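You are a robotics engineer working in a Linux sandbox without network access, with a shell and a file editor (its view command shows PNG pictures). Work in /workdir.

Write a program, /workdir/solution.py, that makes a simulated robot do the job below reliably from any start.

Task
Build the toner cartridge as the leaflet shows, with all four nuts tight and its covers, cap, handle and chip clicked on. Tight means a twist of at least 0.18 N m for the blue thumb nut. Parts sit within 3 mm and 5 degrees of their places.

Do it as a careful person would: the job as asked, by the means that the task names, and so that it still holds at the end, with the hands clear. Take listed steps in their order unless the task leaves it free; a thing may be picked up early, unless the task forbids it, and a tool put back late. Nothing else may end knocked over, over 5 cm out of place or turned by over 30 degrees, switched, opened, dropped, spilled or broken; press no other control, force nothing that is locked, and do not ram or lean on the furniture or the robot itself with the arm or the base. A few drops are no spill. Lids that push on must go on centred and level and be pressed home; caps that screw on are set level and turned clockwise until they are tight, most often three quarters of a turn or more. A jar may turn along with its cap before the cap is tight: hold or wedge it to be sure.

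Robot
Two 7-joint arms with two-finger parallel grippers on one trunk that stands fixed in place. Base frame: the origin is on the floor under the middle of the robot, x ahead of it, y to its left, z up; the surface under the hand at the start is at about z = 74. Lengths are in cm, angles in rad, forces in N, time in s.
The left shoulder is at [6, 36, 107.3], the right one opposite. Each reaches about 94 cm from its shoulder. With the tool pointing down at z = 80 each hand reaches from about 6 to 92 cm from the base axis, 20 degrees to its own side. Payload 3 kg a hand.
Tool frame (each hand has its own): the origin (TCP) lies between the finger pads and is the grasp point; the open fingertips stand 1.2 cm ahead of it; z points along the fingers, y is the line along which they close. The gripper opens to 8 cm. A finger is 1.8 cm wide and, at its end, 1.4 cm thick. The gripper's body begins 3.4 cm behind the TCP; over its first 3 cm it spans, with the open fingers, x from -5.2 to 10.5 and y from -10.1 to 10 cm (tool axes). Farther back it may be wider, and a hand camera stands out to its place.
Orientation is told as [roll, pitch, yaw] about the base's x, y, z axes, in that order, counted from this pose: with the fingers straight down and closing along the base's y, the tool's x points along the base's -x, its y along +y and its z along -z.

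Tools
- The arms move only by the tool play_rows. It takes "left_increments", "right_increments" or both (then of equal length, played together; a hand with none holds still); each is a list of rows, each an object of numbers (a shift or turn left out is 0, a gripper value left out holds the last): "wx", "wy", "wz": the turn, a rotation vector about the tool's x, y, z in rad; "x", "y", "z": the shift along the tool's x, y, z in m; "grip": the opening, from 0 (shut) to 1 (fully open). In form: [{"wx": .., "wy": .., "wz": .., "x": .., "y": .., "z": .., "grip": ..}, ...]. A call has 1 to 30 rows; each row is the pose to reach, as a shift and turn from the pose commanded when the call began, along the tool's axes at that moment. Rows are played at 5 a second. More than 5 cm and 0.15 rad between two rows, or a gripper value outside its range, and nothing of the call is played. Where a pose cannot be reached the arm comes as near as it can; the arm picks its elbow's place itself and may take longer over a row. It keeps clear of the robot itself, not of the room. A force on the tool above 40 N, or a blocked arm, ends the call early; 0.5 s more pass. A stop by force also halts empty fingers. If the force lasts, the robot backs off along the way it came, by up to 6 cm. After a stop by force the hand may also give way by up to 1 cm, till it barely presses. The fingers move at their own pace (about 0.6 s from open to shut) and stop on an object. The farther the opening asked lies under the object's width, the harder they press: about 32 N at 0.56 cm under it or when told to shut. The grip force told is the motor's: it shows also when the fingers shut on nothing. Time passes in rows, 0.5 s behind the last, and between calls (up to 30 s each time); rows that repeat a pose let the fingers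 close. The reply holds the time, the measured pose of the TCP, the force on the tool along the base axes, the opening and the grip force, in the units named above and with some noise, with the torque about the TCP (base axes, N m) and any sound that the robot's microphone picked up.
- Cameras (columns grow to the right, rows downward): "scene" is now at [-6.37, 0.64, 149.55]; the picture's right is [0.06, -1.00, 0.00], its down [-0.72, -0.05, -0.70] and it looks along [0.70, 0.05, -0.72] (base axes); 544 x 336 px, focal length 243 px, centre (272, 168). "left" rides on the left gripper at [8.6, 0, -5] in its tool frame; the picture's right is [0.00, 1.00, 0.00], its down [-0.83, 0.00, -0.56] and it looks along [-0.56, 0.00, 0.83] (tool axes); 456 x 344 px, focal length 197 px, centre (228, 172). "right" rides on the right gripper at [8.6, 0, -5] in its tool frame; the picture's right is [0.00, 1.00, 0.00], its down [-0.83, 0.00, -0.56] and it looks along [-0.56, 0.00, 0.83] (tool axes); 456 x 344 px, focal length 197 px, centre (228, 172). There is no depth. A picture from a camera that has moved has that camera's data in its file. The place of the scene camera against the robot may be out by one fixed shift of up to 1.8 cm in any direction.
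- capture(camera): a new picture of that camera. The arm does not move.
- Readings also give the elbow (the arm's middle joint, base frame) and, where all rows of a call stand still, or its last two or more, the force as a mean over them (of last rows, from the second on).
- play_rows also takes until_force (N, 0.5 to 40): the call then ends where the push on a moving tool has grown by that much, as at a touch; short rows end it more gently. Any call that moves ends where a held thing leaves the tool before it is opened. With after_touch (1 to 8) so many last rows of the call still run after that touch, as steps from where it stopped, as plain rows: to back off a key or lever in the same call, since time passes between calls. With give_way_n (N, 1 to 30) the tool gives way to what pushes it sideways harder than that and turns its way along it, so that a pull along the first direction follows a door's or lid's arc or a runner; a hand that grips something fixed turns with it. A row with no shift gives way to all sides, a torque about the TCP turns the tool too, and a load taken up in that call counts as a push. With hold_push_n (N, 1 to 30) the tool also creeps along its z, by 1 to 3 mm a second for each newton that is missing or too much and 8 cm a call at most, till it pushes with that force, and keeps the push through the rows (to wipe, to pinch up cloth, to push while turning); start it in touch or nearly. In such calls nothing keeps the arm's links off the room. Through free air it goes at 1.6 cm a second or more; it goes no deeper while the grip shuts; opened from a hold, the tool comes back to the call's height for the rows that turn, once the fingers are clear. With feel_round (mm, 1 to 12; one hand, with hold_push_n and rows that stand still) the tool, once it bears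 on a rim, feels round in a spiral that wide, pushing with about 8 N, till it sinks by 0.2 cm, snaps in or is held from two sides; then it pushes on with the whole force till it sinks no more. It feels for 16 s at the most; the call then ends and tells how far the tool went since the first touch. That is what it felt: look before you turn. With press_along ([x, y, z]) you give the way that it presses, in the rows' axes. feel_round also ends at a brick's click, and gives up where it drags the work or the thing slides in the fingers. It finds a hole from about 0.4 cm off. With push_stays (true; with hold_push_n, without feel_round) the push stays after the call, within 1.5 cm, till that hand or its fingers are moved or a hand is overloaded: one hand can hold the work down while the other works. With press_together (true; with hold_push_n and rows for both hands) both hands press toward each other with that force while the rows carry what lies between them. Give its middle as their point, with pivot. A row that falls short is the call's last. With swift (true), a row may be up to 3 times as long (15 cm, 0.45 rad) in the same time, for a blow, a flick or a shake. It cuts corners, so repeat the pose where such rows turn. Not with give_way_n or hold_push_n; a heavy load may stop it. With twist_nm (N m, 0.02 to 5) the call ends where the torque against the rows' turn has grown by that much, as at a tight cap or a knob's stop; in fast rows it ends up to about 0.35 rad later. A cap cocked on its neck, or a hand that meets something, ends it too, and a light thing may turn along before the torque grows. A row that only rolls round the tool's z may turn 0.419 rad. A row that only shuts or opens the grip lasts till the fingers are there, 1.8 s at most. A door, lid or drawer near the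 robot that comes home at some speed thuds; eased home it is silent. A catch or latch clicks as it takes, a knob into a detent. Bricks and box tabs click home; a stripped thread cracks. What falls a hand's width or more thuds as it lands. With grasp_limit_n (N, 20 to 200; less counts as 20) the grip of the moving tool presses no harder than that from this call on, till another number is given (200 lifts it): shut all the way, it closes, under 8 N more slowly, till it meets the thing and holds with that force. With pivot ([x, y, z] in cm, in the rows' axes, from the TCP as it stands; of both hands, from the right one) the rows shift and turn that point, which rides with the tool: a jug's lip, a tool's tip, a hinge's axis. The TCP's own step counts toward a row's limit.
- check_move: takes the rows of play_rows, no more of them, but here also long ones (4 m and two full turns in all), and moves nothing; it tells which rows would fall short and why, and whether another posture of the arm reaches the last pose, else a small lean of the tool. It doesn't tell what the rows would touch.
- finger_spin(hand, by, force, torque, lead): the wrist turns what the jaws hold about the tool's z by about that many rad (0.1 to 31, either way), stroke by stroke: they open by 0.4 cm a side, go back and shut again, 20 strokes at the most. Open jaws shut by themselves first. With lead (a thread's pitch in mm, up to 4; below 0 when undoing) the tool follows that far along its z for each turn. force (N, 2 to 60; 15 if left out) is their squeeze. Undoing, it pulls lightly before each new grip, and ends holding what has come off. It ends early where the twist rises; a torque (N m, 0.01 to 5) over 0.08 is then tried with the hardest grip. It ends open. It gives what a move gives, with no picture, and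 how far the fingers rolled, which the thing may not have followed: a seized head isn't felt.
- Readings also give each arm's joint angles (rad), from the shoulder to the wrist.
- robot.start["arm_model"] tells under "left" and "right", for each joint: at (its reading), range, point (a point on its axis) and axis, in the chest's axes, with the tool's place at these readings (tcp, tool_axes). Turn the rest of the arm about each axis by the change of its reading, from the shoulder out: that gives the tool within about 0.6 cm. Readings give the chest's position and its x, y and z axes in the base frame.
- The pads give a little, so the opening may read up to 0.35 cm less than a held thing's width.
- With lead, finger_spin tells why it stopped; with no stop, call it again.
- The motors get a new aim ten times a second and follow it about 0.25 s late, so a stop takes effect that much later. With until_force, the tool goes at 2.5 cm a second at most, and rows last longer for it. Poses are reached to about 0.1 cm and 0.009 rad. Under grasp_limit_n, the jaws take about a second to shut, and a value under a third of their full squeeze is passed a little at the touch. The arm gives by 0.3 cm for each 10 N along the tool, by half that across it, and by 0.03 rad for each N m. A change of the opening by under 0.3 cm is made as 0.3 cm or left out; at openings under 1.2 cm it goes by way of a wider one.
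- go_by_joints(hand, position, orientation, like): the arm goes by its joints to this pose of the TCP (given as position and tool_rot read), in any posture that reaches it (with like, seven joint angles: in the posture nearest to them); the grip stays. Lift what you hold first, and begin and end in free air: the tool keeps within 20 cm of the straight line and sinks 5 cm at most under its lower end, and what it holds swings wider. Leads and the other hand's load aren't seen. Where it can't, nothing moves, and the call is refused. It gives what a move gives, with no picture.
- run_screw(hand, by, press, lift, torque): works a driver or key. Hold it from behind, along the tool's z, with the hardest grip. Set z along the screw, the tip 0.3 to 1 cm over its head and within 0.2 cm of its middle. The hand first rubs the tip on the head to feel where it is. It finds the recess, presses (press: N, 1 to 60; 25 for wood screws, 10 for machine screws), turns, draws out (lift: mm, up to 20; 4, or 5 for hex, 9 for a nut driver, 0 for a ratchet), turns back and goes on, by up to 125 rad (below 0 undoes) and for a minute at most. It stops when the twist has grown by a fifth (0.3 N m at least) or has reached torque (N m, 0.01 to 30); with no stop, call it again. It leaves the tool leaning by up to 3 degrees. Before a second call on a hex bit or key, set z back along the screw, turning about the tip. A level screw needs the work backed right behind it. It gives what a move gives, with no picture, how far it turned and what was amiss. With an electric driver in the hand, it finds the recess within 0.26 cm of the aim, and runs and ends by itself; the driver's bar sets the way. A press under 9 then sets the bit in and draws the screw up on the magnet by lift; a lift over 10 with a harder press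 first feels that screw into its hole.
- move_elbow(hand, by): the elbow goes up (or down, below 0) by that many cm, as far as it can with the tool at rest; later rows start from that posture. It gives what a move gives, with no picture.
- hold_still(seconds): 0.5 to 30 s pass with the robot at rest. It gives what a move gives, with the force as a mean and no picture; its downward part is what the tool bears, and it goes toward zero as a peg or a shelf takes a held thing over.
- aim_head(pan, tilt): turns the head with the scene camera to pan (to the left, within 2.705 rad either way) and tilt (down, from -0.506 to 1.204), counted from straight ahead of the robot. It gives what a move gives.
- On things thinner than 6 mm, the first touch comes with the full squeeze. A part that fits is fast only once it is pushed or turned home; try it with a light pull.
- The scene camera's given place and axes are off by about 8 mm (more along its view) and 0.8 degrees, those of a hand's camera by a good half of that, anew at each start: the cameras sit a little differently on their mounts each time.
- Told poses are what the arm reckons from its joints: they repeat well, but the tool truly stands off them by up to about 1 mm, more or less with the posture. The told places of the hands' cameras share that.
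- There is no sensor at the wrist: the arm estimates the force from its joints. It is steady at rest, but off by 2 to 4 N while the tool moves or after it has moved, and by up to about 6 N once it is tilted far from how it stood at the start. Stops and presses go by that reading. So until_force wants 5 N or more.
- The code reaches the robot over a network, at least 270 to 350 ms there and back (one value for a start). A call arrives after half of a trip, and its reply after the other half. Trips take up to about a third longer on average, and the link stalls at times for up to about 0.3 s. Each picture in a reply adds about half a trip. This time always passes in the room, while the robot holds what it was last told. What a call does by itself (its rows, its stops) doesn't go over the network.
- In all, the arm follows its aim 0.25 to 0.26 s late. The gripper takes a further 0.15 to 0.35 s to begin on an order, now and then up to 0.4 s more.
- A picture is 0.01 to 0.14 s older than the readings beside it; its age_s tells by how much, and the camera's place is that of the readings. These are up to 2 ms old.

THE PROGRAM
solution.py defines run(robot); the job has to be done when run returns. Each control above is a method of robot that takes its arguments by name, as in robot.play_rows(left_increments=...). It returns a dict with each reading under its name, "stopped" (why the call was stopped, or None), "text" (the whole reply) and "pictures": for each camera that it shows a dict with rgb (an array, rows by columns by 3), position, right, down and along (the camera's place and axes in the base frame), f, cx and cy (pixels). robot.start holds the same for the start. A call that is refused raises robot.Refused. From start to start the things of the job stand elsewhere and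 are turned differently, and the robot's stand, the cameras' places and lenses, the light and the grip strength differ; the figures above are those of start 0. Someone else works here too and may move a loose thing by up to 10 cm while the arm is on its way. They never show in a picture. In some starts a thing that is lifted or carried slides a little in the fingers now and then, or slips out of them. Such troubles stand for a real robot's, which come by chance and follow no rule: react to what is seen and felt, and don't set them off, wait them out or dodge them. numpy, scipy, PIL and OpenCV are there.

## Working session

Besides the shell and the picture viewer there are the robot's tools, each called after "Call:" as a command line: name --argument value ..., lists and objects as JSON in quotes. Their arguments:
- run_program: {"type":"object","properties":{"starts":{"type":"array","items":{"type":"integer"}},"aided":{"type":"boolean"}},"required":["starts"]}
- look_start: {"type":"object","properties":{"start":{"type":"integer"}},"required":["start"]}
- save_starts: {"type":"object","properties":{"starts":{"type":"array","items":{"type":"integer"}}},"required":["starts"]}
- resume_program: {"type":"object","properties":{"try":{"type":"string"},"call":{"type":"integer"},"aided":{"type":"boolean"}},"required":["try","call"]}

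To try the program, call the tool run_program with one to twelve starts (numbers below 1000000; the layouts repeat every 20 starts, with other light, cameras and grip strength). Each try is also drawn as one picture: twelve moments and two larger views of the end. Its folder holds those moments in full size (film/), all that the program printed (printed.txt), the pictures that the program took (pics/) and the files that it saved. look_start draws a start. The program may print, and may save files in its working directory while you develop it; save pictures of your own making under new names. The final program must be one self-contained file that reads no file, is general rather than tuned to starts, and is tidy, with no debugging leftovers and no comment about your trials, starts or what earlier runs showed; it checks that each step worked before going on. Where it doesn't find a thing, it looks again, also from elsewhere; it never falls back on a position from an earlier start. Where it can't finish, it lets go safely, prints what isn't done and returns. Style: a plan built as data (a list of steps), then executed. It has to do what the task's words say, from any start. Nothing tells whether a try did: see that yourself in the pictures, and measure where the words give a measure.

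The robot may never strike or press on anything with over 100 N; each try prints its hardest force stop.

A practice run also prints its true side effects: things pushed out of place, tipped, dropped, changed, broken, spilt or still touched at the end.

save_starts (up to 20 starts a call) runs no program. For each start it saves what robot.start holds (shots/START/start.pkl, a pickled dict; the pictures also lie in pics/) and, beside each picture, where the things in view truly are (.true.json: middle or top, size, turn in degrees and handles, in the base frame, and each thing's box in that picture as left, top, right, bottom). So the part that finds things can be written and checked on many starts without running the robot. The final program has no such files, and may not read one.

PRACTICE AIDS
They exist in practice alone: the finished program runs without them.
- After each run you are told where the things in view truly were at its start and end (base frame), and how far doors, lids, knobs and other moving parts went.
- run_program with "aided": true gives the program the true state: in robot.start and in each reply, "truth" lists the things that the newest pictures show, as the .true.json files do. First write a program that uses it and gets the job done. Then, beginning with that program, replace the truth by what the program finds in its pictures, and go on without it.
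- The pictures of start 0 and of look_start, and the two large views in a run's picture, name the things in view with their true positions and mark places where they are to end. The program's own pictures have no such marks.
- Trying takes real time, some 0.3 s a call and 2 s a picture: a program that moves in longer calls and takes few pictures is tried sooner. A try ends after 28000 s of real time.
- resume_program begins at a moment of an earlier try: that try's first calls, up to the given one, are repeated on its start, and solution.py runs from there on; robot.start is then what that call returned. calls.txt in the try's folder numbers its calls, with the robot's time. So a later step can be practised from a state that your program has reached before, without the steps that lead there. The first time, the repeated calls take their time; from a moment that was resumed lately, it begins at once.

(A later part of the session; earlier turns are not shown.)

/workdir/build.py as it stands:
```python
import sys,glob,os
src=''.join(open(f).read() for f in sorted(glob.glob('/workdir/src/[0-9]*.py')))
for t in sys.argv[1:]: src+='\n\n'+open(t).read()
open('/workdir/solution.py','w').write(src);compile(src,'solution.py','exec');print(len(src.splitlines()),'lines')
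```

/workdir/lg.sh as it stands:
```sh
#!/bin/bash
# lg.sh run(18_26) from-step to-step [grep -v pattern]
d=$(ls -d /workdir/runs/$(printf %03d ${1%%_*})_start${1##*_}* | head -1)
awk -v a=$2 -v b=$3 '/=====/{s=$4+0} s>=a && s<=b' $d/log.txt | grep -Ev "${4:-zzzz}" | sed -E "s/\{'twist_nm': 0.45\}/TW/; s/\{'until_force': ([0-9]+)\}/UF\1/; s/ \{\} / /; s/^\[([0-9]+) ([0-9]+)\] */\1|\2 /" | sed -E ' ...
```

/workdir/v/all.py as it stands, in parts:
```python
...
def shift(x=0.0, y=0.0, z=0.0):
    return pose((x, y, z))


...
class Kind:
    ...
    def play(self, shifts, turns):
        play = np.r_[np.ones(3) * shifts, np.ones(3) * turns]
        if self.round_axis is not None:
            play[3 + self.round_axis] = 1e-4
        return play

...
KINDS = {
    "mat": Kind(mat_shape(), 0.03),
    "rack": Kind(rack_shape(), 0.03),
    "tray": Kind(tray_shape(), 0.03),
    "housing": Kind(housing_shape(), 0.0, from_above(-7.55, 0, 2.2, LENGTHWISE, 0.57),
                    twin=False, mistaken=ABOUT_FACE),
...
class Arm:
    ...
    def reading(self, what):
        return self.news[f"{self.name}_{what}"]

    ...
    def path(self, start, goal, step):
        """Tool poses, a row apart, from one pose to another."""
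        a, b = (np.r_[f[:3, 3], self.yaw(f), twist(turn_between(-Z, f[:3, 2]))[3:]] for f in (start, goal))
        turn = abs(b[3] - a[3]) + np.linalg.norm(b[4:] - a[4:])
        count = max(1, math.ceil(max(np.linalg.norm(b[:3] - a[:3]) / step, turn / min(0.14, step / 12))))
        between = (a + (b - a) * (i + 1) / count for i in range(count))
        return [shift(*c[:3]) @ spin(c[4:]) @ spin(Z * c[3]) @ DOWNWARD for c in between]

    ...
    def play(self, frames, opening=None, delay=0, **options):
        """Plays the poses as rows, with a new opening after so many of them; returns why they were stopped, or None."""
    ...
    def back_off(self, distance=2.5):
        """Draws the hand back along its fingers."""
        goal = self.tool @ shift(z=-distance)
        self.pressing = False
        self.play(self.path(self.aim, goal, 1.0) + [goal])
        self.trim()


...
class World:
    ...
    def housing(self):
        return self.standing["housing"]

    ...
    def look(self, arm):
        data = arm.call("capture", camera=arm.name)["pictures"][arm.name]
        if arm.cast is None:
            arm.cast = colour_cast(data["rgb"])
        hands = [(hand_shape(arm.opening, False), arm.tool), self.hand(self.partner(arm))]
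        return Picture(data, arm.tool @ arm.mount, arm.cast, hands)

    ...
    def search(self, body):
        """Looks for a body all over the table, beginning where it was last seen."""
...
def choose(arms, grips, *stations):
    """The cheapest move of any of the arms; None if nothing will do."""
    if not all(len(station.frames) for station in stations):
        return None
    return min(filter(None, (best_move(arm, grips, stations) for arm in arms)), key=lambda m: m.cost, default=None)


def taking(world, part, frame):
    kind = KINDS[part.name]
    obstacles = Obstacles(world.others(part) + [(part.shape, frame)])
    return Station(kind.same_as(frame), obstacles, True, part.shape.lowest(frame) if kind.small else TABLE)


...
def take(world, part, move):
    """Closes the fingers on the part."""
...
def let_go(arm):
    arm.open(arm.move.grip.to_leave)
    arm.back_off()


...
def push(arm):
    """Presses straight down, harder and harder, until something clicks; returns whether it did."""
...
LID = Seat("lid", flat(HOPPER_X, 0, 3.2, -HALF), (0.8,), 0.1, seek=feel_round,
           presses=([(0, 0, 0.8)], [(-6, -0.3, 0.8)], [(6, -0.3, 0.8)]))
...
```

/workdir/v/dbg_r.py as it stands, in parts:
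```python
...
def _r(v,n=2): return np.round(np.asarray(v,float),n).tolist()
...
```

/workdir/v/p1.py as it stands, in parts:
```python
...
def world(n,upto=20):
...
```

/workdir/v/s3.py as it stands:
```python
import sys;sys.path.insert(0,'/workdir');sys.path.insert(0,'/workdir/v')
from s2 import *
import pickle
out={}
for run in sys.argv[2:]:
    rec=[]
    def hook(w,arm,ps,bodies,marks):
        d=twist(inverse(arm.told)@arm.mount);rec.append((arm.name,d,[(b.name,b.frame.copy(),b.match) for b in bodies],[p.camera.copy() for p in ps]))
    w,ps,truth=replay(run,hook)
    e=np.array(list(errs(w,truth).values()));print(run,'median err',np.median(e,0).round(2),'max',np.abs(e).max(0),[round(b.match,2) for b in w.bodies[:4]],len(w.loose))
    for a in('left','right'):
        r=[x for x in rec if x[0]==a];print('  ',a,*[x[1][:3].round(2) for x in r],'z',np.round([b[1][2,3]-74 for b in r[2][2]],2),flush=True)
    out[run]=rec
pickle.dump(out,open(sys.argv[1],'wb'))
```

```bash
cd /workdir && for s in 30_62 30_64 30_65 30_73; do echo == $s; W=140 ./lg.sh $s 19 19 "track|hold|refind|route|exam|take|UF8" | cut -d' ' -f2-; done; grep -n "snap" runs/030_start76/calls.txt | head
```

```text
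== 30_62
===== 19 click on the drum guard (wall 974 cpu 93)
. l UF8 at [64.9,-18.0,77.29] F [.2,.6,-.9] M [.02,-.11,0] op 1.9 0.0   
. l UF7 at [77.11,11.3,79.97] F [-.5,-.2,.6] M [.17,-.15,.08] op 0.53 37.3 STOP r3 force  
put_on True rel[.04,-.03,.19] cpu2.0
. l at [77.12,11.27,79.5] F [-4.1,-2.1,11.2] M [.03,.08,0] op 0.53 36.8   
. l at [77.13,11.27,79.49] F [-8.4,-.3,17.7] M [.09,.1,.04] op 0.53 37.2   
. l at [77.14,11.27,79.48] F [-9.5,-.3,20.7] M [.09,.13,.05] op 0.53 37.1   
. l at [77.17,11.25,79.37] F [-9.6,.4,22.8] M [.1,.06,.07] op 0.54 36.8  snap 
. l at [77.24,11.22,79.39] F [-9.7,1.6,26.1] M [.1,.09,.03] op 0.53 36.5   
. l at [77.25,11.22,79.39] F [-2.1,-1.3,6.5] M [.08,.04,-.1] op 0.53 36.9   
push True 
== 30_64
===== 19 click on the drum guard (wall 909 cpu 95)
. r UF8 at [64.78,-27.87,77.45] F [-1.0,-1.6,2.8] M [.13,-.08,.23] op 7.3 0.1   
. r UF7 at [77.12,5.53,80.15] F [1.5,.4,.5] M [.07,.33,.19] op 5.92 37.5 STOP r3 force  
put_on True rel[.13,-.48,.19] cpu1.8
. r at [76.53,5.38,79.62] F [5.5,-4.8,10.7] M [.44,.34,.19] op 5.92 36.4   
. r at [76.53,5.38,79.62] F [-1.0,-6.9,16.0] M [.26,.14,.2] op 5.92 36.8   
. r at [76.54,5.39,79.61] F [-2.0,-8.2,19.7] M [.3,.27,.16] op 5.92 36.7   
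. r at [76.58,5.39,79.5] F [-4.2,-9.6,22.0] M [.34,.3,.28] op 5.92 36.7  snap 
. r at [76.6,5.43,79.5] F [-4.6,-10.0,24.9] M [.27,.37,.25] op 5.92 37.2   
. r at [76.53,5.48,79.52] F [7.2,-.9,6.6] M [.07,.38,.26] op 5.92 36.6   
push True 
== 30_65
===== 19 click on the drum guard (wall 1188 cpu 146)
. r UF8 at [66.94,-23.18,77.37] F [-.2,-.7,1.2] M [-.23,-.08,.26] op 7.3 0.1   
. r UF7 at [78.29,5.73,79.92] F [-1.1,.5,-.7] M [-.12,-.07,.23] op 5.94 36.0 STOP r3 force  
put_on True rel[-.08,-.09,.09] 
. r at [78.3,5.74,79.59] F [-4.7,-.2,11.2] M [-.09,.24,.03] op 5.94 35.4   
. r at [78.33,5.75,79.59] F [-4.2,-.6,13.6] M [-.05,.31,.03] op 5.94 35.6   
. r at [78.41,5.79,79.55] F [-1.1,-.9,15.8] M [-.07,.32,.11] op 5.94 35.9   
. r at [78.42,5.81,79.55] F [-5.3,-2.8,19.1] M [-.2,.3,.13] op 5.94 36.3   
. r at [78.44,5.83,79.54] F [-8.1,-3.1,23.9] M [-.24,.35,.08] op 5.94 36.1   
. r at [78.49,5.83,79.46] F [-7.1,-5.0,24.0] M [-.01,.17,.11] op 5.94 35.8  snap 
. r at [78.52,5.84,79.46] F [-9.1,-5.1,30.5] M [-.23,.23,.08] op 5.94 35.9   
. r at [78.54,5.85,79.47] F [-3.5,1.1,6.6] M [-.06,-.08,.06] op 5.94 35.5   
push True 
== 30_73
===== 19 click on the drum guard (wall 902 cpu 89)
. r UF8 at [62.82,-24.55,77.34] F [-.7,2.9,1.5] M [-.21,-.05,-.16] op 7.3 0.0   
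. r UF7 at [77.19,3.78,80.01] F [.8,.5,-.5] M [.07,-.1,-.06] op 5.93 38.5 STOP r2 force  
put_on True rel[.24,-.13,.13] cpu1.8
. r at [77.09,3.56,79.5] F [-1.0,1.2,12.6] M [-.22,.01,-.23] op 5.93 37.9   
. r at [77.12,3.58,79.5] F [-5.8,-.2,17.7] M [-.22,-.13,-.23] op 5.93 38.0   
. r at [77.1,3.62,79.51] F [-.3,.7,18.3] M [-.22,.15,-.31] op 5.93 38.0   
. r at [77.1,3.64,79.5] F [-3.4,.9,22.2] M [-.29,.12,-.29] op 5.93 38.2   
. r at [77.13,3.65,79.39] F [-5.7,-.4,25.4] M [-.33,.11,-.27] op 5.93 38.1  snap 
. r at [77.13,3.66,79.39] F [-8.1,-1.3,29.0] M [-.35,.12,-.25] op 5.93 38.1   
. r at [77.14,3.66,79.39] F [-2.2,2.0,8.6] M [-.19,-.19,-.22] op 5.93 38.3   
push True 
```

```bash
cd /workdir && for r in runs/01[0-5]*; do echo "== $r"; grep -a -n -i -B3 -A4 "snap" $r/printed.txt | cut -c1-170 | head -40; done | head -120; grep -a -l "press_home" runs/*/log.txt
```

```text
== runs/010_start203
== runs/011_start203
34-chest axes: [[1.0, 0.0, 0.0005], [0.0, 1.0, 0.0001], [-0.0005, -0.0001, 1.0]]
35-head pan, tilt: [0.068, 0.82]
36-stops so far: 3, the hardest at 49 N
37:NEWKEYS {'heard': 'snap'}
38-meter grip t=322.2 [ 67.   -31.57  76.96] err [-0.007  0.027  0.     0.004  0.003 -0.001] F [0.3, -1.3, 0.6] M [0.22, -0.05, 0.09] op 1.3 43.9  
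39-  slip [-0.039  0.011  0.007 -0.015  0.002  0.002] 0.88 [0.022 0.006 0.023 0.009 0.002 0.001] H [-0.098 -0.03  -0.   ] 0.99 off [-0.094  0.07  -0.024 -0.015  0.003  0.
40-  at [-0.029  0.019  2.077  0.003 -0.002 -0.005]
41-lower t=335.6 [68.91  4.79 80.86] err [0. 0. 0. 0. 0. 0.] F [1.3, 0.2, -0.5] M [0.12, -0.05, 0.1] op 1.3 44.0 stopped in row 4 (right hand): the force on the tool chan
== runs/012_start203
9-  got [-0.04   0.041  0.27   0.005 -0.     0.002]
10-press t=311.0 [65.95  4.93 79.45] err [-0.044  0.038 -1.22  -0.    -0.005 -0.002] F [-6.2, -3.4, 22.1] M [0.06, 0.01, 0.26] op 6.36 44.0  
11-  got [-0.041  0.051  0.27   0.005 -0.     0.002]
12:   HEARD snap 312.8
13:NEWKEYS {'heard': 'snap'}
14-press t=312.8 [65.92  4.91 79.36] err [-0.015  0.017 -1.38  -0.001 -0.007 -0.002] F [-8.1, -5.4, 24.1] M [0.05, 0.13, 0.25] op 6.36 44.0  
15-  got [-0.022  0.025  0.18   0.007  0.001  0.002]
16-press t=314.6 [66.05  4.97 79.28] err [-0.145  0.079 -1.55  -0.002 -0.008  0.   ] F [-5.8, -3.9, 26.8] M [-0.07, 0.19, 0.23] op 6.36 43.4  
17-  got [-0.086  0.157  0.1    0.008  0.002  0.   ]
== runs/013_start203
== runs/014_start203
== runs/015_start203
59-  got [ 0.017  0.037  0.125  0.003 -0.    -0.006]
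60-press t=545.1 [65.81 -3.71 79.86] err [-0.011  0.029 -0.455 -0.002 -0.003  0.004] F [-1.6, -2.6, 8.8] M [-0.06, 0.14, 0.11] op 2.47 43.8  
61-  got [ 0.022  0.036  0.105  0.002 -0.003 -0.004]
62:   HEARD snap 546.9
63:NEWKEYS {'heard': 'snap'}
64-press t=546.9 [65.81 -3.75 79.79] err [-0.01  -0.012 -0.635 -0.003 -0.005  0.006] F [-4.2, -4.7, 12.5] M [0.12, 0.1, 0.09] op 2.45 43.7  
65-  got [ 0.027 -0.003  0.035  0.003 -0.005 -0.006]
66-press t=548.8 [65.84 -3.74 79.78] err [-0.037 -0.002 -0.876 -0.003 -0.005  0.006] F [-4.9, -5.5, 16.6] M [0.12, 0.15, 0.1] op 2.45 44.5  
67-  got [ 0.057  0.008  0.025  0.003 -0.005 -0.006]
runs/030_start66/log.txt
runs/030_start76/log.txt
```

```bash
cd /workdir && for r in runs/0[123]*; do [ -f $r/log.txt ] && grep -a " snap" $r/log.txt | python3 -c "
import sys,re
L=[]
for l in sys.stdin:
    m=re.search(r'^\[(\d+) .*\. [lr] (\{.*?\}) at \[(.*?)\] F \[(.*?)\].* op ([\d.]+)',l)
    if m: L.append(f\"{m[1]}:{'UF' if 'until' in m[2] else 'FR' if 'feel' in m[2] else 'HP' if 'hold' in m[2] else ''}{float(m[4].split(',')[2]):.0f}N/op{float(m[5]):.1f}\")
if L: print('$r'[5:],*L)
"; done
```

```text
019_start21 56:25N/op6.4 85:24N/op5.9 340:27N/op1.5 414:7N/op2.5
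019_start243 32:24N/op6.4 77:26N/op5.9 366:8N/op2.5
019_start27 48:21N/op6.4 110:24N/op5.9 422:9N/op2.5
019_start29 47:27N/op6.4 79:23N/op5.9 247:20N/op1.5 274:13N/op2.5
021_start43 96:25N/op6.4 207:24N/op5.9 378:28N/op7.2 403:13N/op2.5
021_start46 96:24N/op6.4 222:24N/op5.9 262:10N/op2.5 280:9N/op4.0 374:21N/op1.5 459:FR3N/op2.5
021_start53 153:30N/op6.4 270:25N/op5.9 334:22N/op7.2 356:FR1N/op2.5
021_start57 88:24N/op6.4 198:26N/op5.9 364:26N/op7.1 391:12N/op2.5
026_start40 355:26N/op6.4
026_start41 229:26N/op6.4 472:29N/op6.0 506:14N/op2.5 552:24N/op7.2
026_start45 220:28N/op6.4 575:23N/op5.9 617:11N/op2.5 654:18N/op7.2 679:11N/op2.5
028_start48 239:23N/op6.4 462:19N/op5.9 565:13N/op2.5 613:27N/op7.2 640:12N/op2.5
028_start50 394:20N/op6.4 609:22N/op5.9 662:30N/op7.2 688:11N/op2.5 748:10N/op2.5
028_start54 214:29N/op6.4 431:26N/op5.9 474:11N/op2.5 566:20N/op7.2 593:10N/op2.5
028_start58 258:24N/op6.4 457:20N/op6.0 505:21N/op7.2 531:11N/op2.5 605:19N/op2.5
028_start71 246:26N/op6.4 448:25N/op0.5 478:20N/op2.5 519:22N/op7.2 544:13N/op2.5
028_start77 212:22N/op6.4 419:23N/op5.9 464:11N/op2.5 507:20N/op7.1 533:15N/op2.5
030_start62 228:26N/op6.4 361:23N/op0.5 417:13N/op2.5 443:26N/op7.2 469:14N/op2.5
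030_start64 203:27N/op6.4 343:22N/op5.9 384:9N/op2.5 412:24N/op7.2 436:10N/op2.5
030_start65 269:28N/op6.4 430:24N/op5.9 475:16N/op2.5 503:24N/op7.2 527:10N/op2.5
030_start66 371:24N/op6.4
030_start67 210:23N/op6.4 355:24N/op5.9 400:16N/op2.5 444:30N/op7.2 468:14N/op2.5
030_start73 207:26N/op6.4 347:25N/op5.9 389:11N/op2.5 418:21N/op7.2 444:14N/op2.5
030_start76 215:UF-0N/op0.0 378:22N/op5.9 408:13N/op2.5 441:23N/op7.2 465:FR2N/op2.5
030_start79 213:26N/op6.4 367:22N/op6.0 412:17N/op2.5 454:26N/op7.2 481:9N/op2.5
```

```bash
cd /workdir; cat resume.py; sed -n '208,220p' runs/030_start76/calls.txt | cut -c1-200; cat runs/030_start76/text465.txt | head -5 | cut -c1-400
```

```text
# python3 resume.py runs/NNN_startS first [last [event]] -> builds solution.py to go on from that step (or event)
import sys,pickle,base64,os
d=pickle.load(open(sys.argv[1]+'/states.pkl','rb'))[int(sys.argv[2])]
if len(sys.argv)>4:
    e=pickle.load(open(sys.argv[1]+'/events.pkl','rb'))[int(sys.argv[4])];d=dict(call=e['n'],snap=e['snap'])
d['first']=int(sys.argv[2]);d['last']=int(sys.argv[3]) if len(sys.argv)>3 else 99
open('/workdir/v/dbg_r.py','w').write(open('/workdir/dbg.py').read().replace('_STATE = None','_STATE = '+repr(base64.b64encode(pickle.dumps(d)))))
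os.system('python3 /workdir/build.py /workdir/v/dbg_r.py');print('call',d['call'])
208 389.6 s capture
209 391.4 s play_rows
210 391.8 s capture
211 395.7 s play_rows
212 396.1 s capture
213 398.6 s play_rows
214 399.9 s play_rows
215 401.9 s play_rows
216 403.1 s play_rows
217 404.4 s play_rows
218 405.7 s play_rows
219 407.0 s play_rows
220 408.2 s play_rows
clock: 853.9
left_position: [58.09, 52.06, 96.94]
left_tool_rot: [-0.002, 0.002, -0.002]
left_ft_force: [-0.6, 0.7, 0.4]
left_mean force: [-0.78, 0.67, 0.17]
```

```bash
cd /workdir && python3 resume.py runs/030_start76 9 9 73 && cat > v/x_pull.py <<'E'
_MODE='A'
def _extra(world):
    G=globals()
    def tr(tag):
        arm=world.right;world.look(arm)
        print(tag,_r(arm.tool[:3,3]),'F',_r(arm.reading('ft_force'),1),'clicks',arm.clicks,[(q['name'][:6],_r(q['centre'],3)) for q in _R.truth if q['name'][:6] in('hopper','cartri')])
    def ex(world,plan,tries):
        arm=world.right;arm.aim=arm.tool;_R.verbose=True
        tool=shift(z=-0.5)@arm.tool;tr('start')
        if _MODE=='A':
            print(arm.play(arm.path(arm.aim,shift(z=-0.7)@tool,0.3),until_force=7))
        else:
            print(arm.play(arm.path(arm.aim,shift(z=-0.7)@tool,0.08),until_force=6))
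        tr('touched');print('push',push(arm));tr('pushed');arm.back_off()
        lid=next(b for b in world.loose if b.name=='lid');lid.frame=world.housing.frame@shift(z=.1)@LID.frame
        move=choose([arm],KINDS['lid'].grips,taking(world,lid,lid.frame));take(world,lid,move);tr('taken')
        arm.play(arm.path(arm.aim,shift(z=1.0)@arm.aim,0.1));tr('pulled')
        arm.play(arm.path(arm.aim,shift(z=-1.0)@arm.aim,0.1));tr('back');print('push',push(arm));tr('pushed');let_go(arm);tr('end')
        return []
    G['carry_out']=ex
E
python3 build.py v/dbg_r.py v/x_pull.py
```

```text
2396 lines
call 212
2418 lines
```

Call:
resume_program --try "030_start76" --call 214 --aided true

```text
start 76: the program ran to its end; ended at 450 s after 36 calls; force stops 0; side effects: none; picture: runs/031_start76/film.png
truly, at the start (base frame, cm): cartridge housing middle [74.5, -1.5, 76.9], turned -88.0 degrees; toner auger middle [64.7, 41.0, 76.6], turned -1.0 degrees; supply roller middle [64.6, 35.8, 76.6], turned -1.0 degrees; developer roller middle [64.6, 30.6, 76.6], turned -1.0 degrees; imaging drum middle [64.5, 25.2, 76.6], turned -1.0 degrees; charge roller middle [64.4, 20.0, 76.6], turned -1.0 degrees; metering bar middle [62.9, -38.5, 75.8], turned -2.0 degrees; bearing bar middle [54.8, -43.9, 75.9], turned -92.0 degrees; bearing bar middle [70.8, -44.3, 75.9], turned -92.0 degrees; hopper lid middle [63.3, -23.3, 76.3], turned -2.0 degrees; drum guard middle [63.1, -31.2, 76.5], turned -2.0 degrees; blue thumb nut middle [56.7, 8.7, 75.3], turned -89.0 degrees; blue thumb nut middle [46.3, 4.9, 75.3], turned 99.0 degrees; blue thumb nut middle [55.3, 1.3, 75.3], turned 57.0 degrees; blue thumb nut middle [47.8, -11.0, 75.0], turned -164.0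 degrees; filler cap middle [53.4, -14.3, 75.3], turned 106.0 degrees
truly, at the end (base frame, cm): cartridge housing middle [71.7, -1.2, 76.9], turned -88.0 degrees; toner auger middle [67.3, -1.4, 75.9], turned -88.0 degrees; supply roller middle [72.1, -1.2, 76.0], turned 92.0 degrees; developer roller middle [74.0, -1.2, 76.4], turned 92.0 degrees; imaging drum middle [76.3, -1.1, 76.2], turned 92.0 degrees; charge roller middle [78.3, -1.1, 76.8], turned 92.0 degrees; metering bar middle [62.9, -38.5, 75.8], turned -2.0 degrees; bearing bar middle [73.3, -14.4, 78.2], turned -88.0 degrees; bearing bar middle [72.4, 12.1, 78.2], turned -88.0 degrees; hopper lid middle [67.2, -1.4, 78.1], turned -88.0 degrees; drum guard middle [63.1, -31.2, 76.5], turned -2.0 degrees; blue thumb nut middle [56.7, 8.7, 75.3], turned -89.0 degrees; blue thumb nut middle [46.3, 4.9, 75.3], turned 99.0 degrees; blue thumb nut middle [55.3, 1.3, 75.3], turned 57.0 degrees; blue thumb nut middle [47.8, -11.0, 75.0], turned -164.0 degrees; filler cap middle [53.4, -14.3, 75.3], turned 106.0 degrees
start [66.93, -1.68, 80.13] F [-0.6, -0.2, -0.1] clicks 0 [('cartri', [71.4, -1.5, 76.9]), ('hopper', [66.8, -1.7, 78.1])]
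stopped in row 5 (right hand): the force on the tool changed by as much as was asked; the commanded pose now lies on the row's line, as far along as the tool got
touched [67.0, -1.67, 79.37] F [-0.2, 0.0, 0.7] clicks 1 [('cartri', [71.4, -1.5, 76.9]), ('hopper', [66.8, -1.7, 78.1])]
push False
pushed [67.09, -1.61, 79.37] F [-0.4, 0.1, -0.5] clicks 1 [('cartri', [71.5, -1.5, 76.9]), ('hopper', [66.9, -1.7, 78.1])]
taken [66.92, -1.56, 79.41] F [-0.6, 0.5, 2.1] clicks 1 [('cartri', [71.5, -1.4, 76.9]), ('hopper', [66.9, -1.6, 78.1])]
pulled [66.91, -1.58, 80.06] F [0.7, -0.1, -8.5] clicks 1 [('cartri', [71.4, -1.4, 77.4]), ('hopper', [66.9, -1.6, 78.7])]
back [66.92, -1.56, 79.43] F [-2.8, -1.1, 0.2] clicks 1 [('cartri', [71.5, -1.4, 76.9]), ('hopper', [66.9, -1.6, 78.1])]
push False
pushed [67.2, -1.42, 79.38] F [-0.1, 0.2, -2.7] clicks 1 [('cartri', [71.7, -1.2, 76.9]), ('hopper', [67.2, -1.4, 78.1])]
end [67.17, -1.43, 81.85] F [0.0, 0.2, -0.8] clicks 1 [('cartri', [71.7, -1.2, 76.9]), ('hopper', [67.2, -1.4, 78.1])]
END 445.4 []
```

```bash
cd /workdir
W=200 ./lg.sh 26_45 15 15 "track|  q" | cut -c1-200 | head -70; W=200 ./lg.sh 26_41 17 17 "track|  q" | cut -c1-230 | tail -18
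```

```text
377|684 ===== 15 tighten nut 1 (wall 1128 cpu 97)
377|684 stance left seat=False c0.29 w-1.4 lean[0] tool[76.38,19.18,80.37] to[72.75,6.22,73.96] 
381|694 . l UF7 at [76.4,19.13,79.77] F [-1.0,-1.3,5.5] M [-.09,.17,.01] op 0.0 25.1   
382|696 . l {HP15,,'push_stays': True} at [76.42,19.13,79.77] F [-3.2,1.0,14.0] M [0,.28,-.03] op 0.0 25.8   
382|696 hold_down None 
384|704 . r at [69.49,-.86,84.42] F [.5,.1,-1.5] M [0,.08,-.03] op 3.78 0.1   [('right hand out of reach,approached as far as the arm can','row 7 (row 7: the arm would meet the other arm; short by 1.3
384|704 go TROUBLE the right arm did not get there (fell short)
384|704 travel TROUBLE the right arm did not get there (fell short)
384|704 screw_down TROUBLE the right arm did not get there (fell short)
386|706 . r at [69.43,-.89,84.53] F [.1,.9,-.6] M [-.02,.04,-.06] op 3.3 0.0   [('right hand out of reach,approached as far as the arm can','row 1 (row 1: the arm would meet the other arm; short by 0.
391|719 refind #124 housing True 0.75/0.81 d[.15,-.01,.05][.002,0,.002] at[72.1,6.29,77.35] err[.09,-.01,.04] 
391|719 oversee  
392|724 stance left seat=False c0.41 w-1.4 lean[0] tool[76.48,19.15,80.41] to[72.88,6.19,73.99] 
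396|733 . l UF7 at [76.43,19.15,79.79] F [-.3,.1,.7] M [-.07,-.01,-.05] op 0.0 26.0 STOP r6 force  
397|735 . l {HP15,,'push_stays': True} at [76.45,19.13,79.79] F [-3.0,2.2,14.3] M [.05,.31,-.03] op 0.0 25.2   
397|735 hold_down None 
399|742 . r at [69.33,-.89,84.56] F [.8,-.1,.3] M [.13,.07,0] op 3.78 0.1   [('right hand out of reach,approached as far as the arm can','row 7 (row 7: the arm would meet the other arm; short by 1.4 c
399|742 go TROUBLE the right arm did not get there (fell short)
399|742 travel TROUBLE the right arm did not get there (fell short)
399|742 screw_down TROUBLE the right arm did not get there (fell short)
401|744 . r at [69.37,-.94,84.63] F [.4,-.2,-.6] M [.16,-.03,.01] op 3.3 0.2   [('right hand out of reach,approached as far as the arm can','row 1 (row 1: the arm would meet the other arm; short by 0.
406|757 refind #126 housing True 0.76/0.78 d[.14,0,.08][.002,-.001,.002] at[72.09,6.3,77.35] err[.08,0,.04] 
406|757 oversee  
407|762 stance left seat=False c0.42 w-1.4 lean[0] tool[76.48,19.16,80.4] to[72.87,6.2,73.99] 
411|770 . l UF7 at [76.44,19.19,79.79] F [1.2,.7,1.8] M [-.14,.16,-.06] op 0.0 25.2 STOP r6 force  
412|772 . l {HP15,,'push_stays': True} at [76.46,19.18,79.78] F [-1.6,2.0,13.6] M [-.08,.3,-.05] op 0.0 25.3   
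412|772 hold_down None 
414|779 . r at [69.37,-.92,84.58] F [.4,-1.4,-.1] M [.2,.07,-.12] op 3.78 0.1   [('right hand out of reach,approached as far as the arm can','row 7 (row 7: the arm would meet the other arm; short by 1
414|779 go TROUBLE the right arm did not get there (fell short)
414|779 travel TROUBLE the right arm did not get there (fell short)
414|779 screw_down TROUBLE the right arm did not get there (fell short)
416|782 . r at [69.31,-.92,84.86] F [-.6,.4,-.8] M [.02,0,-.08] op 3.3 0.0   [('right hand out of reach,approached as far as the arm can','row 1 (row 1: the arm would meet the other arm; short by 0.5 
421|795 refind #128 housing True 0.76/0.78 d[.14,0,-.02][.002,-.001,-.001] at[72.14,6.27,77.26] err[.03,-.03,-.05] 
421|795 oversee  
421|795 STOP the nut is not tight
523|1172 ===== 15 tighten nut 1 (wall 3864 cpu 108)
525|1178 stance left seat=False c0.24 w-1.4 lean[0] tool[76.34,19.33,80.32] to[72.85,6.32,73.92] 
529|1185 . l UF7 at [76.32,19.26,79.79] F [1.1,-.4,.5] M [.1,.05,.08] op 0.0 28.3 STOP r6 force  
530|1187 . l {HP15,,'push_stays': True} at [76.34,19.25,79.78] F [-4.6,1.6,13.8] M [.2,.15,.07] op 0.0 29.4   
530|1187 hold_down None 
535|1199 . r UF8 at [69.93,.45,80.2] F [-1.2,1.1,.7] M [.11,-.1,-.06] op 3.8 0.0   
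539|1213 . r TW at [70.09,.43,80.22] F [2.5,3.2,.4] M [-.07,.15,.07] op 2.5 36.9   
540|1220 . r TW at [69.97,.38,80.2] F [-.8,.5,-1.1] M [.08,-.1,-.06] op 2.5 36.9   
541|1228 . r TW at [70.0,.37,80.16] F [-.2,1.2,.1] M [.06,-.04,-.11] op 2.46 36.1   
542|1236 . r TW at [70.0,.39,80.2] F [.3,1.5,-1.2] M [.01,.08,-.07] op 2.5 37.0   
543|1244 . r TW at [70.01,.39,80.21] F [-2.5,.3,.3] M [.06,-.18,.02] op 2.5 37.5   
544|1252 . r TW at [70.0,.38,80.26] F [-1.4,.2,.3] M [-.07,-.2,-.01] op 2.46 37.3   
545|1260 . r TW at [69.95,.36,80.23] F [.3,2.0,.9] M [-.12,.03,-.02] op 2.5 37.0   
546|1264 . r TW at [70.05,.34,80.17] F [3.4,.6,-.7] M [.05,-.2,-.1] op 2.46 37.1 STOP r13 torque
549|1292 . r {'hand': 'right','by': 6,'force': 60,'torque': 0.25,'lead': 1.0} at [69.91,.41,80.38] F [-.4,.5,-1.0] M [.01,.04,-.05] op 3.82 0.0 the twist at the wrist rose to the torque asked for  
549|1292 screw_down True 
552|1295 height_on_stud 0.0 
397|817 ===== 17 tighten nut 3 (wall 2008 cpu 86)
399|824 stance right seat=False c0.33 w-1.4 lean[0] tool[76.49,-21.91,80.38] to[75.3,-8.52,73.96] 
403|833 . r UF7 at [76.49,-21.88,79.82] F [-.6,.2,1.4] M [-.29,-.16,-.09] op 0.0 23.2 STOP r6 force  
404|835 . r {HP15,,'push_stays': True} at [76.51,-21.87,79.81] F [-6.7,-.9,14.4] M [-.35,-.03,-.05] op 0.0 23.8   
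404|835 hold_down None 
409|844 . l UF8 at [73.37,-2.26,80.18] F [-.3,-1.7,-.4] M [.21,-.01,.08] op 3.8 0.0   
411|853 . l TW at [73.31,-2.24,80.15] F [1.1,-1.4,.8] M [.15,-.08,.14] op 2.52 29.8   
412|861 . l TW at [73.32,-2.2,80.18] F [-.3,.1,.5] M [.16,-.18,.05] op 2.45 30.6   
413|869 . l TW at [73.34,-2.2,80.19] F [-.7,-1.9,-.7] M [.24,-.09,.07] op 2.5 29.9   
414|877 . l TW at [73.33,-2.21,80.15] F [.3,-.8,-.9] M [.21,.05,.04] op 2.5 29.7   
415|885 . l TW at [73.38,-2.25,80.32] F [3.1,-3.1,1.2] M [.21,.11,.16] op 2.45 30.9   
416|894 . l TW at [73.38,-2.25,80.28] F [.4,-1.1,1.7] M [.11,-.11,.13] op 2.5 29.4   
417|902 . l TW at [73.35,-2.26,80.12] F [-.2,-2.8,.4] M [.03,-.01,.13] op 2.5 30.0   
418|910 . l TW at [73.36,-2.25,80.14] F [-.7,-.8,2.8] M [.31,.17,.08] op 2.5 29.9   
419|912 . l TW at [73.32,-2.21,80.15] F [-.3,-1.6,1.3] M [.39,.24,.18] op 2.5 29.7 STOP r3 torque
422|927 . l {'hand': 'left','by': 6,'force': 60,'torque': 0.25,'lead': 1.0} at [73.43,-2.25,80.23] F [1.1,-1.7,.9] M [.17,.01,.16] op 3.9 0.0 the twist at the wrist rose to the torque asked for  
422|927 screw_down True 
425|930 height_on_stud 0.22999999999999995 
```

```bash
cd /workdir && cat dbg.py && cat build.py && wc -l src/* && ls runs | tail -20
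```

```text
# ---- debugging tail (development only)
import pickle as _pk, time as _time, base64 as _b64, traceback as _tb
_STATE = None
_ONLY = None
_LIMIT = 1250
_NM=dict(housing='housing',auger='auger',supply='supply',developer='developer',charge='charge',drum='imaging',bar='bearing',lid='lid',metering='metering',guard='guard',nut='nut',cap='cap',chip='chip',handle='handle')
class _Spy:
    def __init__(s,r):
        s._r,s.start,s.Refused=r,dict(r.start),r.Refused;s.n=0;s.truth=r.start.get('truth') or [];s.clock=r.start.get('clock',0);s.events=[];s.joints=[];s.f=open('log.txt','w');s.depth=0;s.t0=_time.time()
    def log(s,*a):
        print(f'[{s.n} {s.clock:.0f}]'+' '*s.depth,*a,file=s.f,flush=True)
    def __getattr__(s,name):
        f=getattr(s._r,name)
        def g(**k):
            try: r=f(**k)
            except s.Refused as e: s.log('REFUSED',name,e);s.n+=1;raise
            s.n+=1;s.clock=r.get('clock',s.clock)
            if r.get('truth'): s.truth=r['truth']
            if name!='capture':
                h=k.get('hand') or ('left' if 'left_increments' in k else 'right');o={q:v for q,v in k.items() if 'incr' not in q}
                F=np.array(r[h+'_ft_force']);odd=[q for q in r if 'out of reach' in q]
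                s.joints.append((s.n,h,r[h+'_joint angles'],r[h+'_position'],r[h+'_tool_rot']))
                if odd: s.log('  q',r[h+'_joint angles'])
                if 'feel_round' in k or name=='finger_spin':
                    s.log('  TEXT',{q:v for q,v in r.items() if q not in('text','pictures','truth') and not q.startswith(('left_','right_','chest','head pan'))});print(r['text'],file=open(f'text{s.n}.txt','w'))
                if r['stopped'] or r.get('heard') or odd or o or np.abs(F).max()>7 or s.verbose:
                    s.log('  .',h[0],o,'at',_r(r[h+'_position']),'F',_r(F,1),'M',_r(r[h+'_moment']),'op',r[h+'_opening'],r[h+'_finger_force'],r['stopped'] or '',r.get('heard') or '',[(q,r[q]) for q in odd] or '')
            return r
        return g
    verbose=False
def _r(v,n=2): return np.round(np.asarray(v,float),n).tolist()
def _err(b):
    c=[np.array(q['centre']) for q in _R.truth if _NM.get(b.name,'#') in q['name']]
    m=apply(b.frame,KINDS[b.name].shape.middle) if b.name in KINDS else b.centre
    return _r(min((m-x for x in c),key=np.linalg.norm)) if c else ''
def _seats(): return [s.arguments[0] for s in PLAN if s.skill.__name__=='mount']
def _snap(w):
    return dict(standing=[(b.name,b.frame) for b in w.standing.values()],loose=[(b.name,b.frame) for b in w.loose],
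        clicked=[_seats().index(s) for s in w.clicked],mounted=[(_seats().index(s),h) for s,h in w.mounted.items()],
        arms=[dict(mount=a.mount,cast=a.cast,aim=a.aim,pressing=a.pressing,in_hand=a.in_hand,tool=a.tool,opening=a.opening,held=w.bodies.index(a.held) if a.held else None) for a in w.arms])
def _restore(w,d):
    mk=lambda n,f:Body(leaflet_shape() if n=='leaflet' else KINDS[n].shape,f,name=n)
    w.standing={n:mk(n,f) for n,f in d['standing']};w.loose=[mk(n,f) for n,f in d['loose']]
    w.mounted={_seats()[i]:h for i,h in d['mounted']}
    w.clicked={_seats()[i] for i in d.get('clicked',())}
    if w.mounted: w.assemble()
    for a,q in zip(w.arms,d['arms']):
        a.mount,a.cast,a.aim,a.pressing,a.in_hand=q['mount'],q['cast'],q['aim'],q['pressing'],q['in_hand']
        a.held=None if q['held'] is None else w.bodies[q['held']]
def _pics(ps): return [dict(call=p.call,name=p.name,camera=p.camera,cast=p.cast,hands=p.hinfo) for p in ps]
def _wrap(owner,name,after=None,before=None):
    f=owner[name] if isinstance(owner,dict) else getattr(owner,name)
    def g(*a,**k):
        b=before(*a,**k) if before else None;_R.depth+=1;t=_time.process_time()
        try: x=f(*a,**k)
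        except Trouble as e: _R.depth-=1;_R.log(name,'TROUBLE',e);raise
        _R.depth-=1
        m=after(x,b,*a,**k) if after else x
        if m is not None: _R.log(name,m,f'cpu{_time.process_time()-t:.1f}' if _time.process_time()-t>1.5 else '')
        return x
    if isinstance(owner,dict): owner[name]=g
    else: setattr(owner,name,g)
def _ev(kind,w,ps,b):
    e=dict(i=len(_R.events),kind=kind,n=_R.n,snap=_snap(w),pics=_pics(ps),body=w.bodies.index(b) if b in w.bodies else None,name=b.name,before=b.frame,truth=_R.truth);_R.events.append(e);return e
def _moved(x,e,b):
    e['after']=b.frame;d=twist(inverse(e['before'])@b.frame)
    return f"#{e['i']} {b.name} {x} {b.match:.2f}/{b.rating:.2f} d{_r(d[:3])}{_r(d[3:],3)} at{_r(b.centre)} slant{slant(b.frame):.2f} err{_err(b)}"
def _look(x,b,w,arm):
    x.call=_R.n;x.name=arm.name;x.hinfo=[(arm.opening,arm.tool),(w.partner(arm).opening,w.partner(arm).tool)]
def _mv(m): return m and f"{m.arm.name} seat={m.seated is not None} c{m.cost:.2f} w{m.grip.width} lean{[round(float(math.pi-slant(m.tool(i))),2) for i in range(len(m.frames))]} tool{_r(m.tool()[:3,3])} to{_r(m.frames[-1][:3,3])}"
def _rel(w,arm,seat):
    p=arm.held
    return p and _r(twist(inverse(w.housing.frame@seat.frame)@p.frame)[:3])
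def _patch():
    G=globals()
    _wrap(World,'look',_look)
    _wrap(World,'refind',lambda x,e,w,ps,b:_moved(x,e,b),lambda w,ps,b:_ev('refind',w,ps,b))
    _wrap(World,'check_hold',lambda x,e,w,p,a,**k:_moved('',e,a.held),lambda w,p,a,**k:_ev('hold',w,[p],a.held))
    def hl(x,e,w,ps,a,sl,doubt):
        k,b,gain=x;d=twist(inverse(k.frame)@b.frame);k.name=b.name=a.held.name
        if len(ps)>1: e=_ev('hold2',w,ps,a.held);e['after']=b.frame
        if len(ps)>1 or b.merit>k.merit+.08: return f"{'#%d'%e['i'] if e else ''} n{len(ps)} gain {gain:.2f} kept {k.merit:.2f}{_err(k)} best {b.merit:.2f}{_err(b)} d{_r(d[:3])}{_r(d[3:])}"
    _wrap(World,'holds',hl)
    _wrap(World,'track',lambda x,e,w,p,b:_moved(x,e,b),lambda w,p,b:_ev('track',w,[p],b))
    _wrap(World,'oversee',lambda *a:'')
    _wrap(World,'search',lambda x,e,w,b:f'{b.name} {b.merit:.2f} {_r(b.centre)} err{_err(b)}')
    _wrap(World,'travel');_wrap(Arm,'go')
    _wrap(G,'route',lambda x,b,*a:_mv(x) or 'None');_wrap(G,'stance',lambda x,b,*a,**k:_mv(x) or 'None')
    _wrap(G,'take',lambda x,b,w,p,m:f"op {m.arm.reading('opening')} f {m.arm.reading('finger_force')}")
    _wrap(G,'put_on',lambda x,b,w,arm,seat,*a:f'{x} rel{_rel(w,arm,seat)}')
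    def loud(*a,**k): _R.verbose=True
    def quiet(x,*a,**k): _R.verbose=False;return x
    for n in ('push',): _wrap(G,n,quiet,loud)
    for n in ('make_room','set_down','press_home','screw_down','height_on_stud','hold_down','ease_in'): _wrap(G,n,lambda x,*a,**k:str(x))
    _wrap(G,'examine',lambda x,b,w,arm,p,t:f'{x} '+str(min((_r(misfit(w,p,s)) for s in _seats() if s.name==p.name),default='')))
def run(robot):
    global _R
    _R=_Spy(robot);first,last=0,99
    _R.start.setdefault('arm_model',{h:{'point':[[6,y,0]]} for h,y in(('left',36),('right',-36))})
    _R.start.setdefault('pictures',{})
    for h in('left','right'): _R.start['pictures'].setdefault(h,dict(right=X,down=Y,along=Z,position=X))
    world=World(_R);_patch()
    if '_extra' in globals(): _extra(world)
    if _STATE and _R.clock>0:
        d=_pk.loads(_b64.b64decode(_STATE));_restore(world,d['snap']);first,last=d['first'],d['last'];_R.n=d['call'];_R.log('resumed')
        for t in d.get('skip',()): pass
    states={}
    def wrapped(i,step):
        def skill(w,*a):
            if _ONLY and i>1 and i not in _ONLY(w.housing.frame[0,3],w.housing.frame[1,3]): return
            if _R.clock>_LIMIT: raise Over
            _R.log(f'===== {i} {step.title} (wall {_time.time()-_R.t0:.0f} cpu {_time.process_time():.0f})');states.setdefault(i,dict(call=_R.n,snap=_snap(w)));_pk.dump(states,open('states.pkl','wb'))
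            try: step.skill(w,*a)
            except (Trouble,robot.Refused) as e: _R.log('STOP',e);raise
            finally: _pk.dump(_R.events,open('events.pkl','wb'));_pk.dump(_R.joints,open('joints.pkl','wb'))
            if i==0: _R.log('; '.join(f'{b.name} {b.merit:.2f} {_err(b)}' for b in w.bodies),'leaflet',_r(w.standing['leaflet'].frame[:3,3]))
        return step._replace(skill=skill)
    import builtins
    globals()['print']=lambda *a,**k: builtins.print(*a,**k) if k or not str(a[0]).startswith('Done') else None
    try: left=carry_out(world,[wrapped(i,s) for i,s in enumerate(PLAN)][first:last+1],2);print('END',_R.clock,[s.title for s in left[:2]])
    except Over: print('OVER TIME')
    except Exception: print(_tb.format_exc()[-900:]);_R.log(_tb.format_exc())
    states[99]=dict(call=_R.n,snap=_snap(world));_pk.dump(states,open('states.pkl','wb'))
    recover(world)
    for arm in world.arms:
        with contextlib.suppress(Trouble): world.park(arm)
    _R.f.close()
import sys,glob,os
src=''.join(open(f).read() for f in sorted(glob.glob('/workdir/src/[0-9]*.py')))
for t in sys.argv[1:]: src+='\n\n'+open(t).read()
open('/workdir/solution.py','w').write(src);compile(src,'solution.py','exec');print(len(src.splitlines()),'lines')
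   308 src/10_geometry.py
   147 src/20_shapes.py
   211 src/30_fit.py
   173 src/40_kinds.py
   118 src/45_search.py
   160 src/50_arms.py
   282 src/60_world.py
   215 src/70_planning.py
    96 src/80_survey.py
   468 src/85_skills.py
    88 src/90_plan.py
  2266 total
026_start51
027_start51
028_start48
028_start50
028_start52
028_start54
028_start58
028_start61
028_start71
028_start77
029_start50
030_start62
030_start64
030_start65
030_start66
030_start67
030_start73
030_start76
030_start79
031_start76
```

```bash
cd /workdir && sed -i 's/^_LIMIT = 1250/_LIMIT = 1900/' dbg.py && python3 build.py dbg.py && cp -r src old/src_ctx11
```

```text
2396 lines
```

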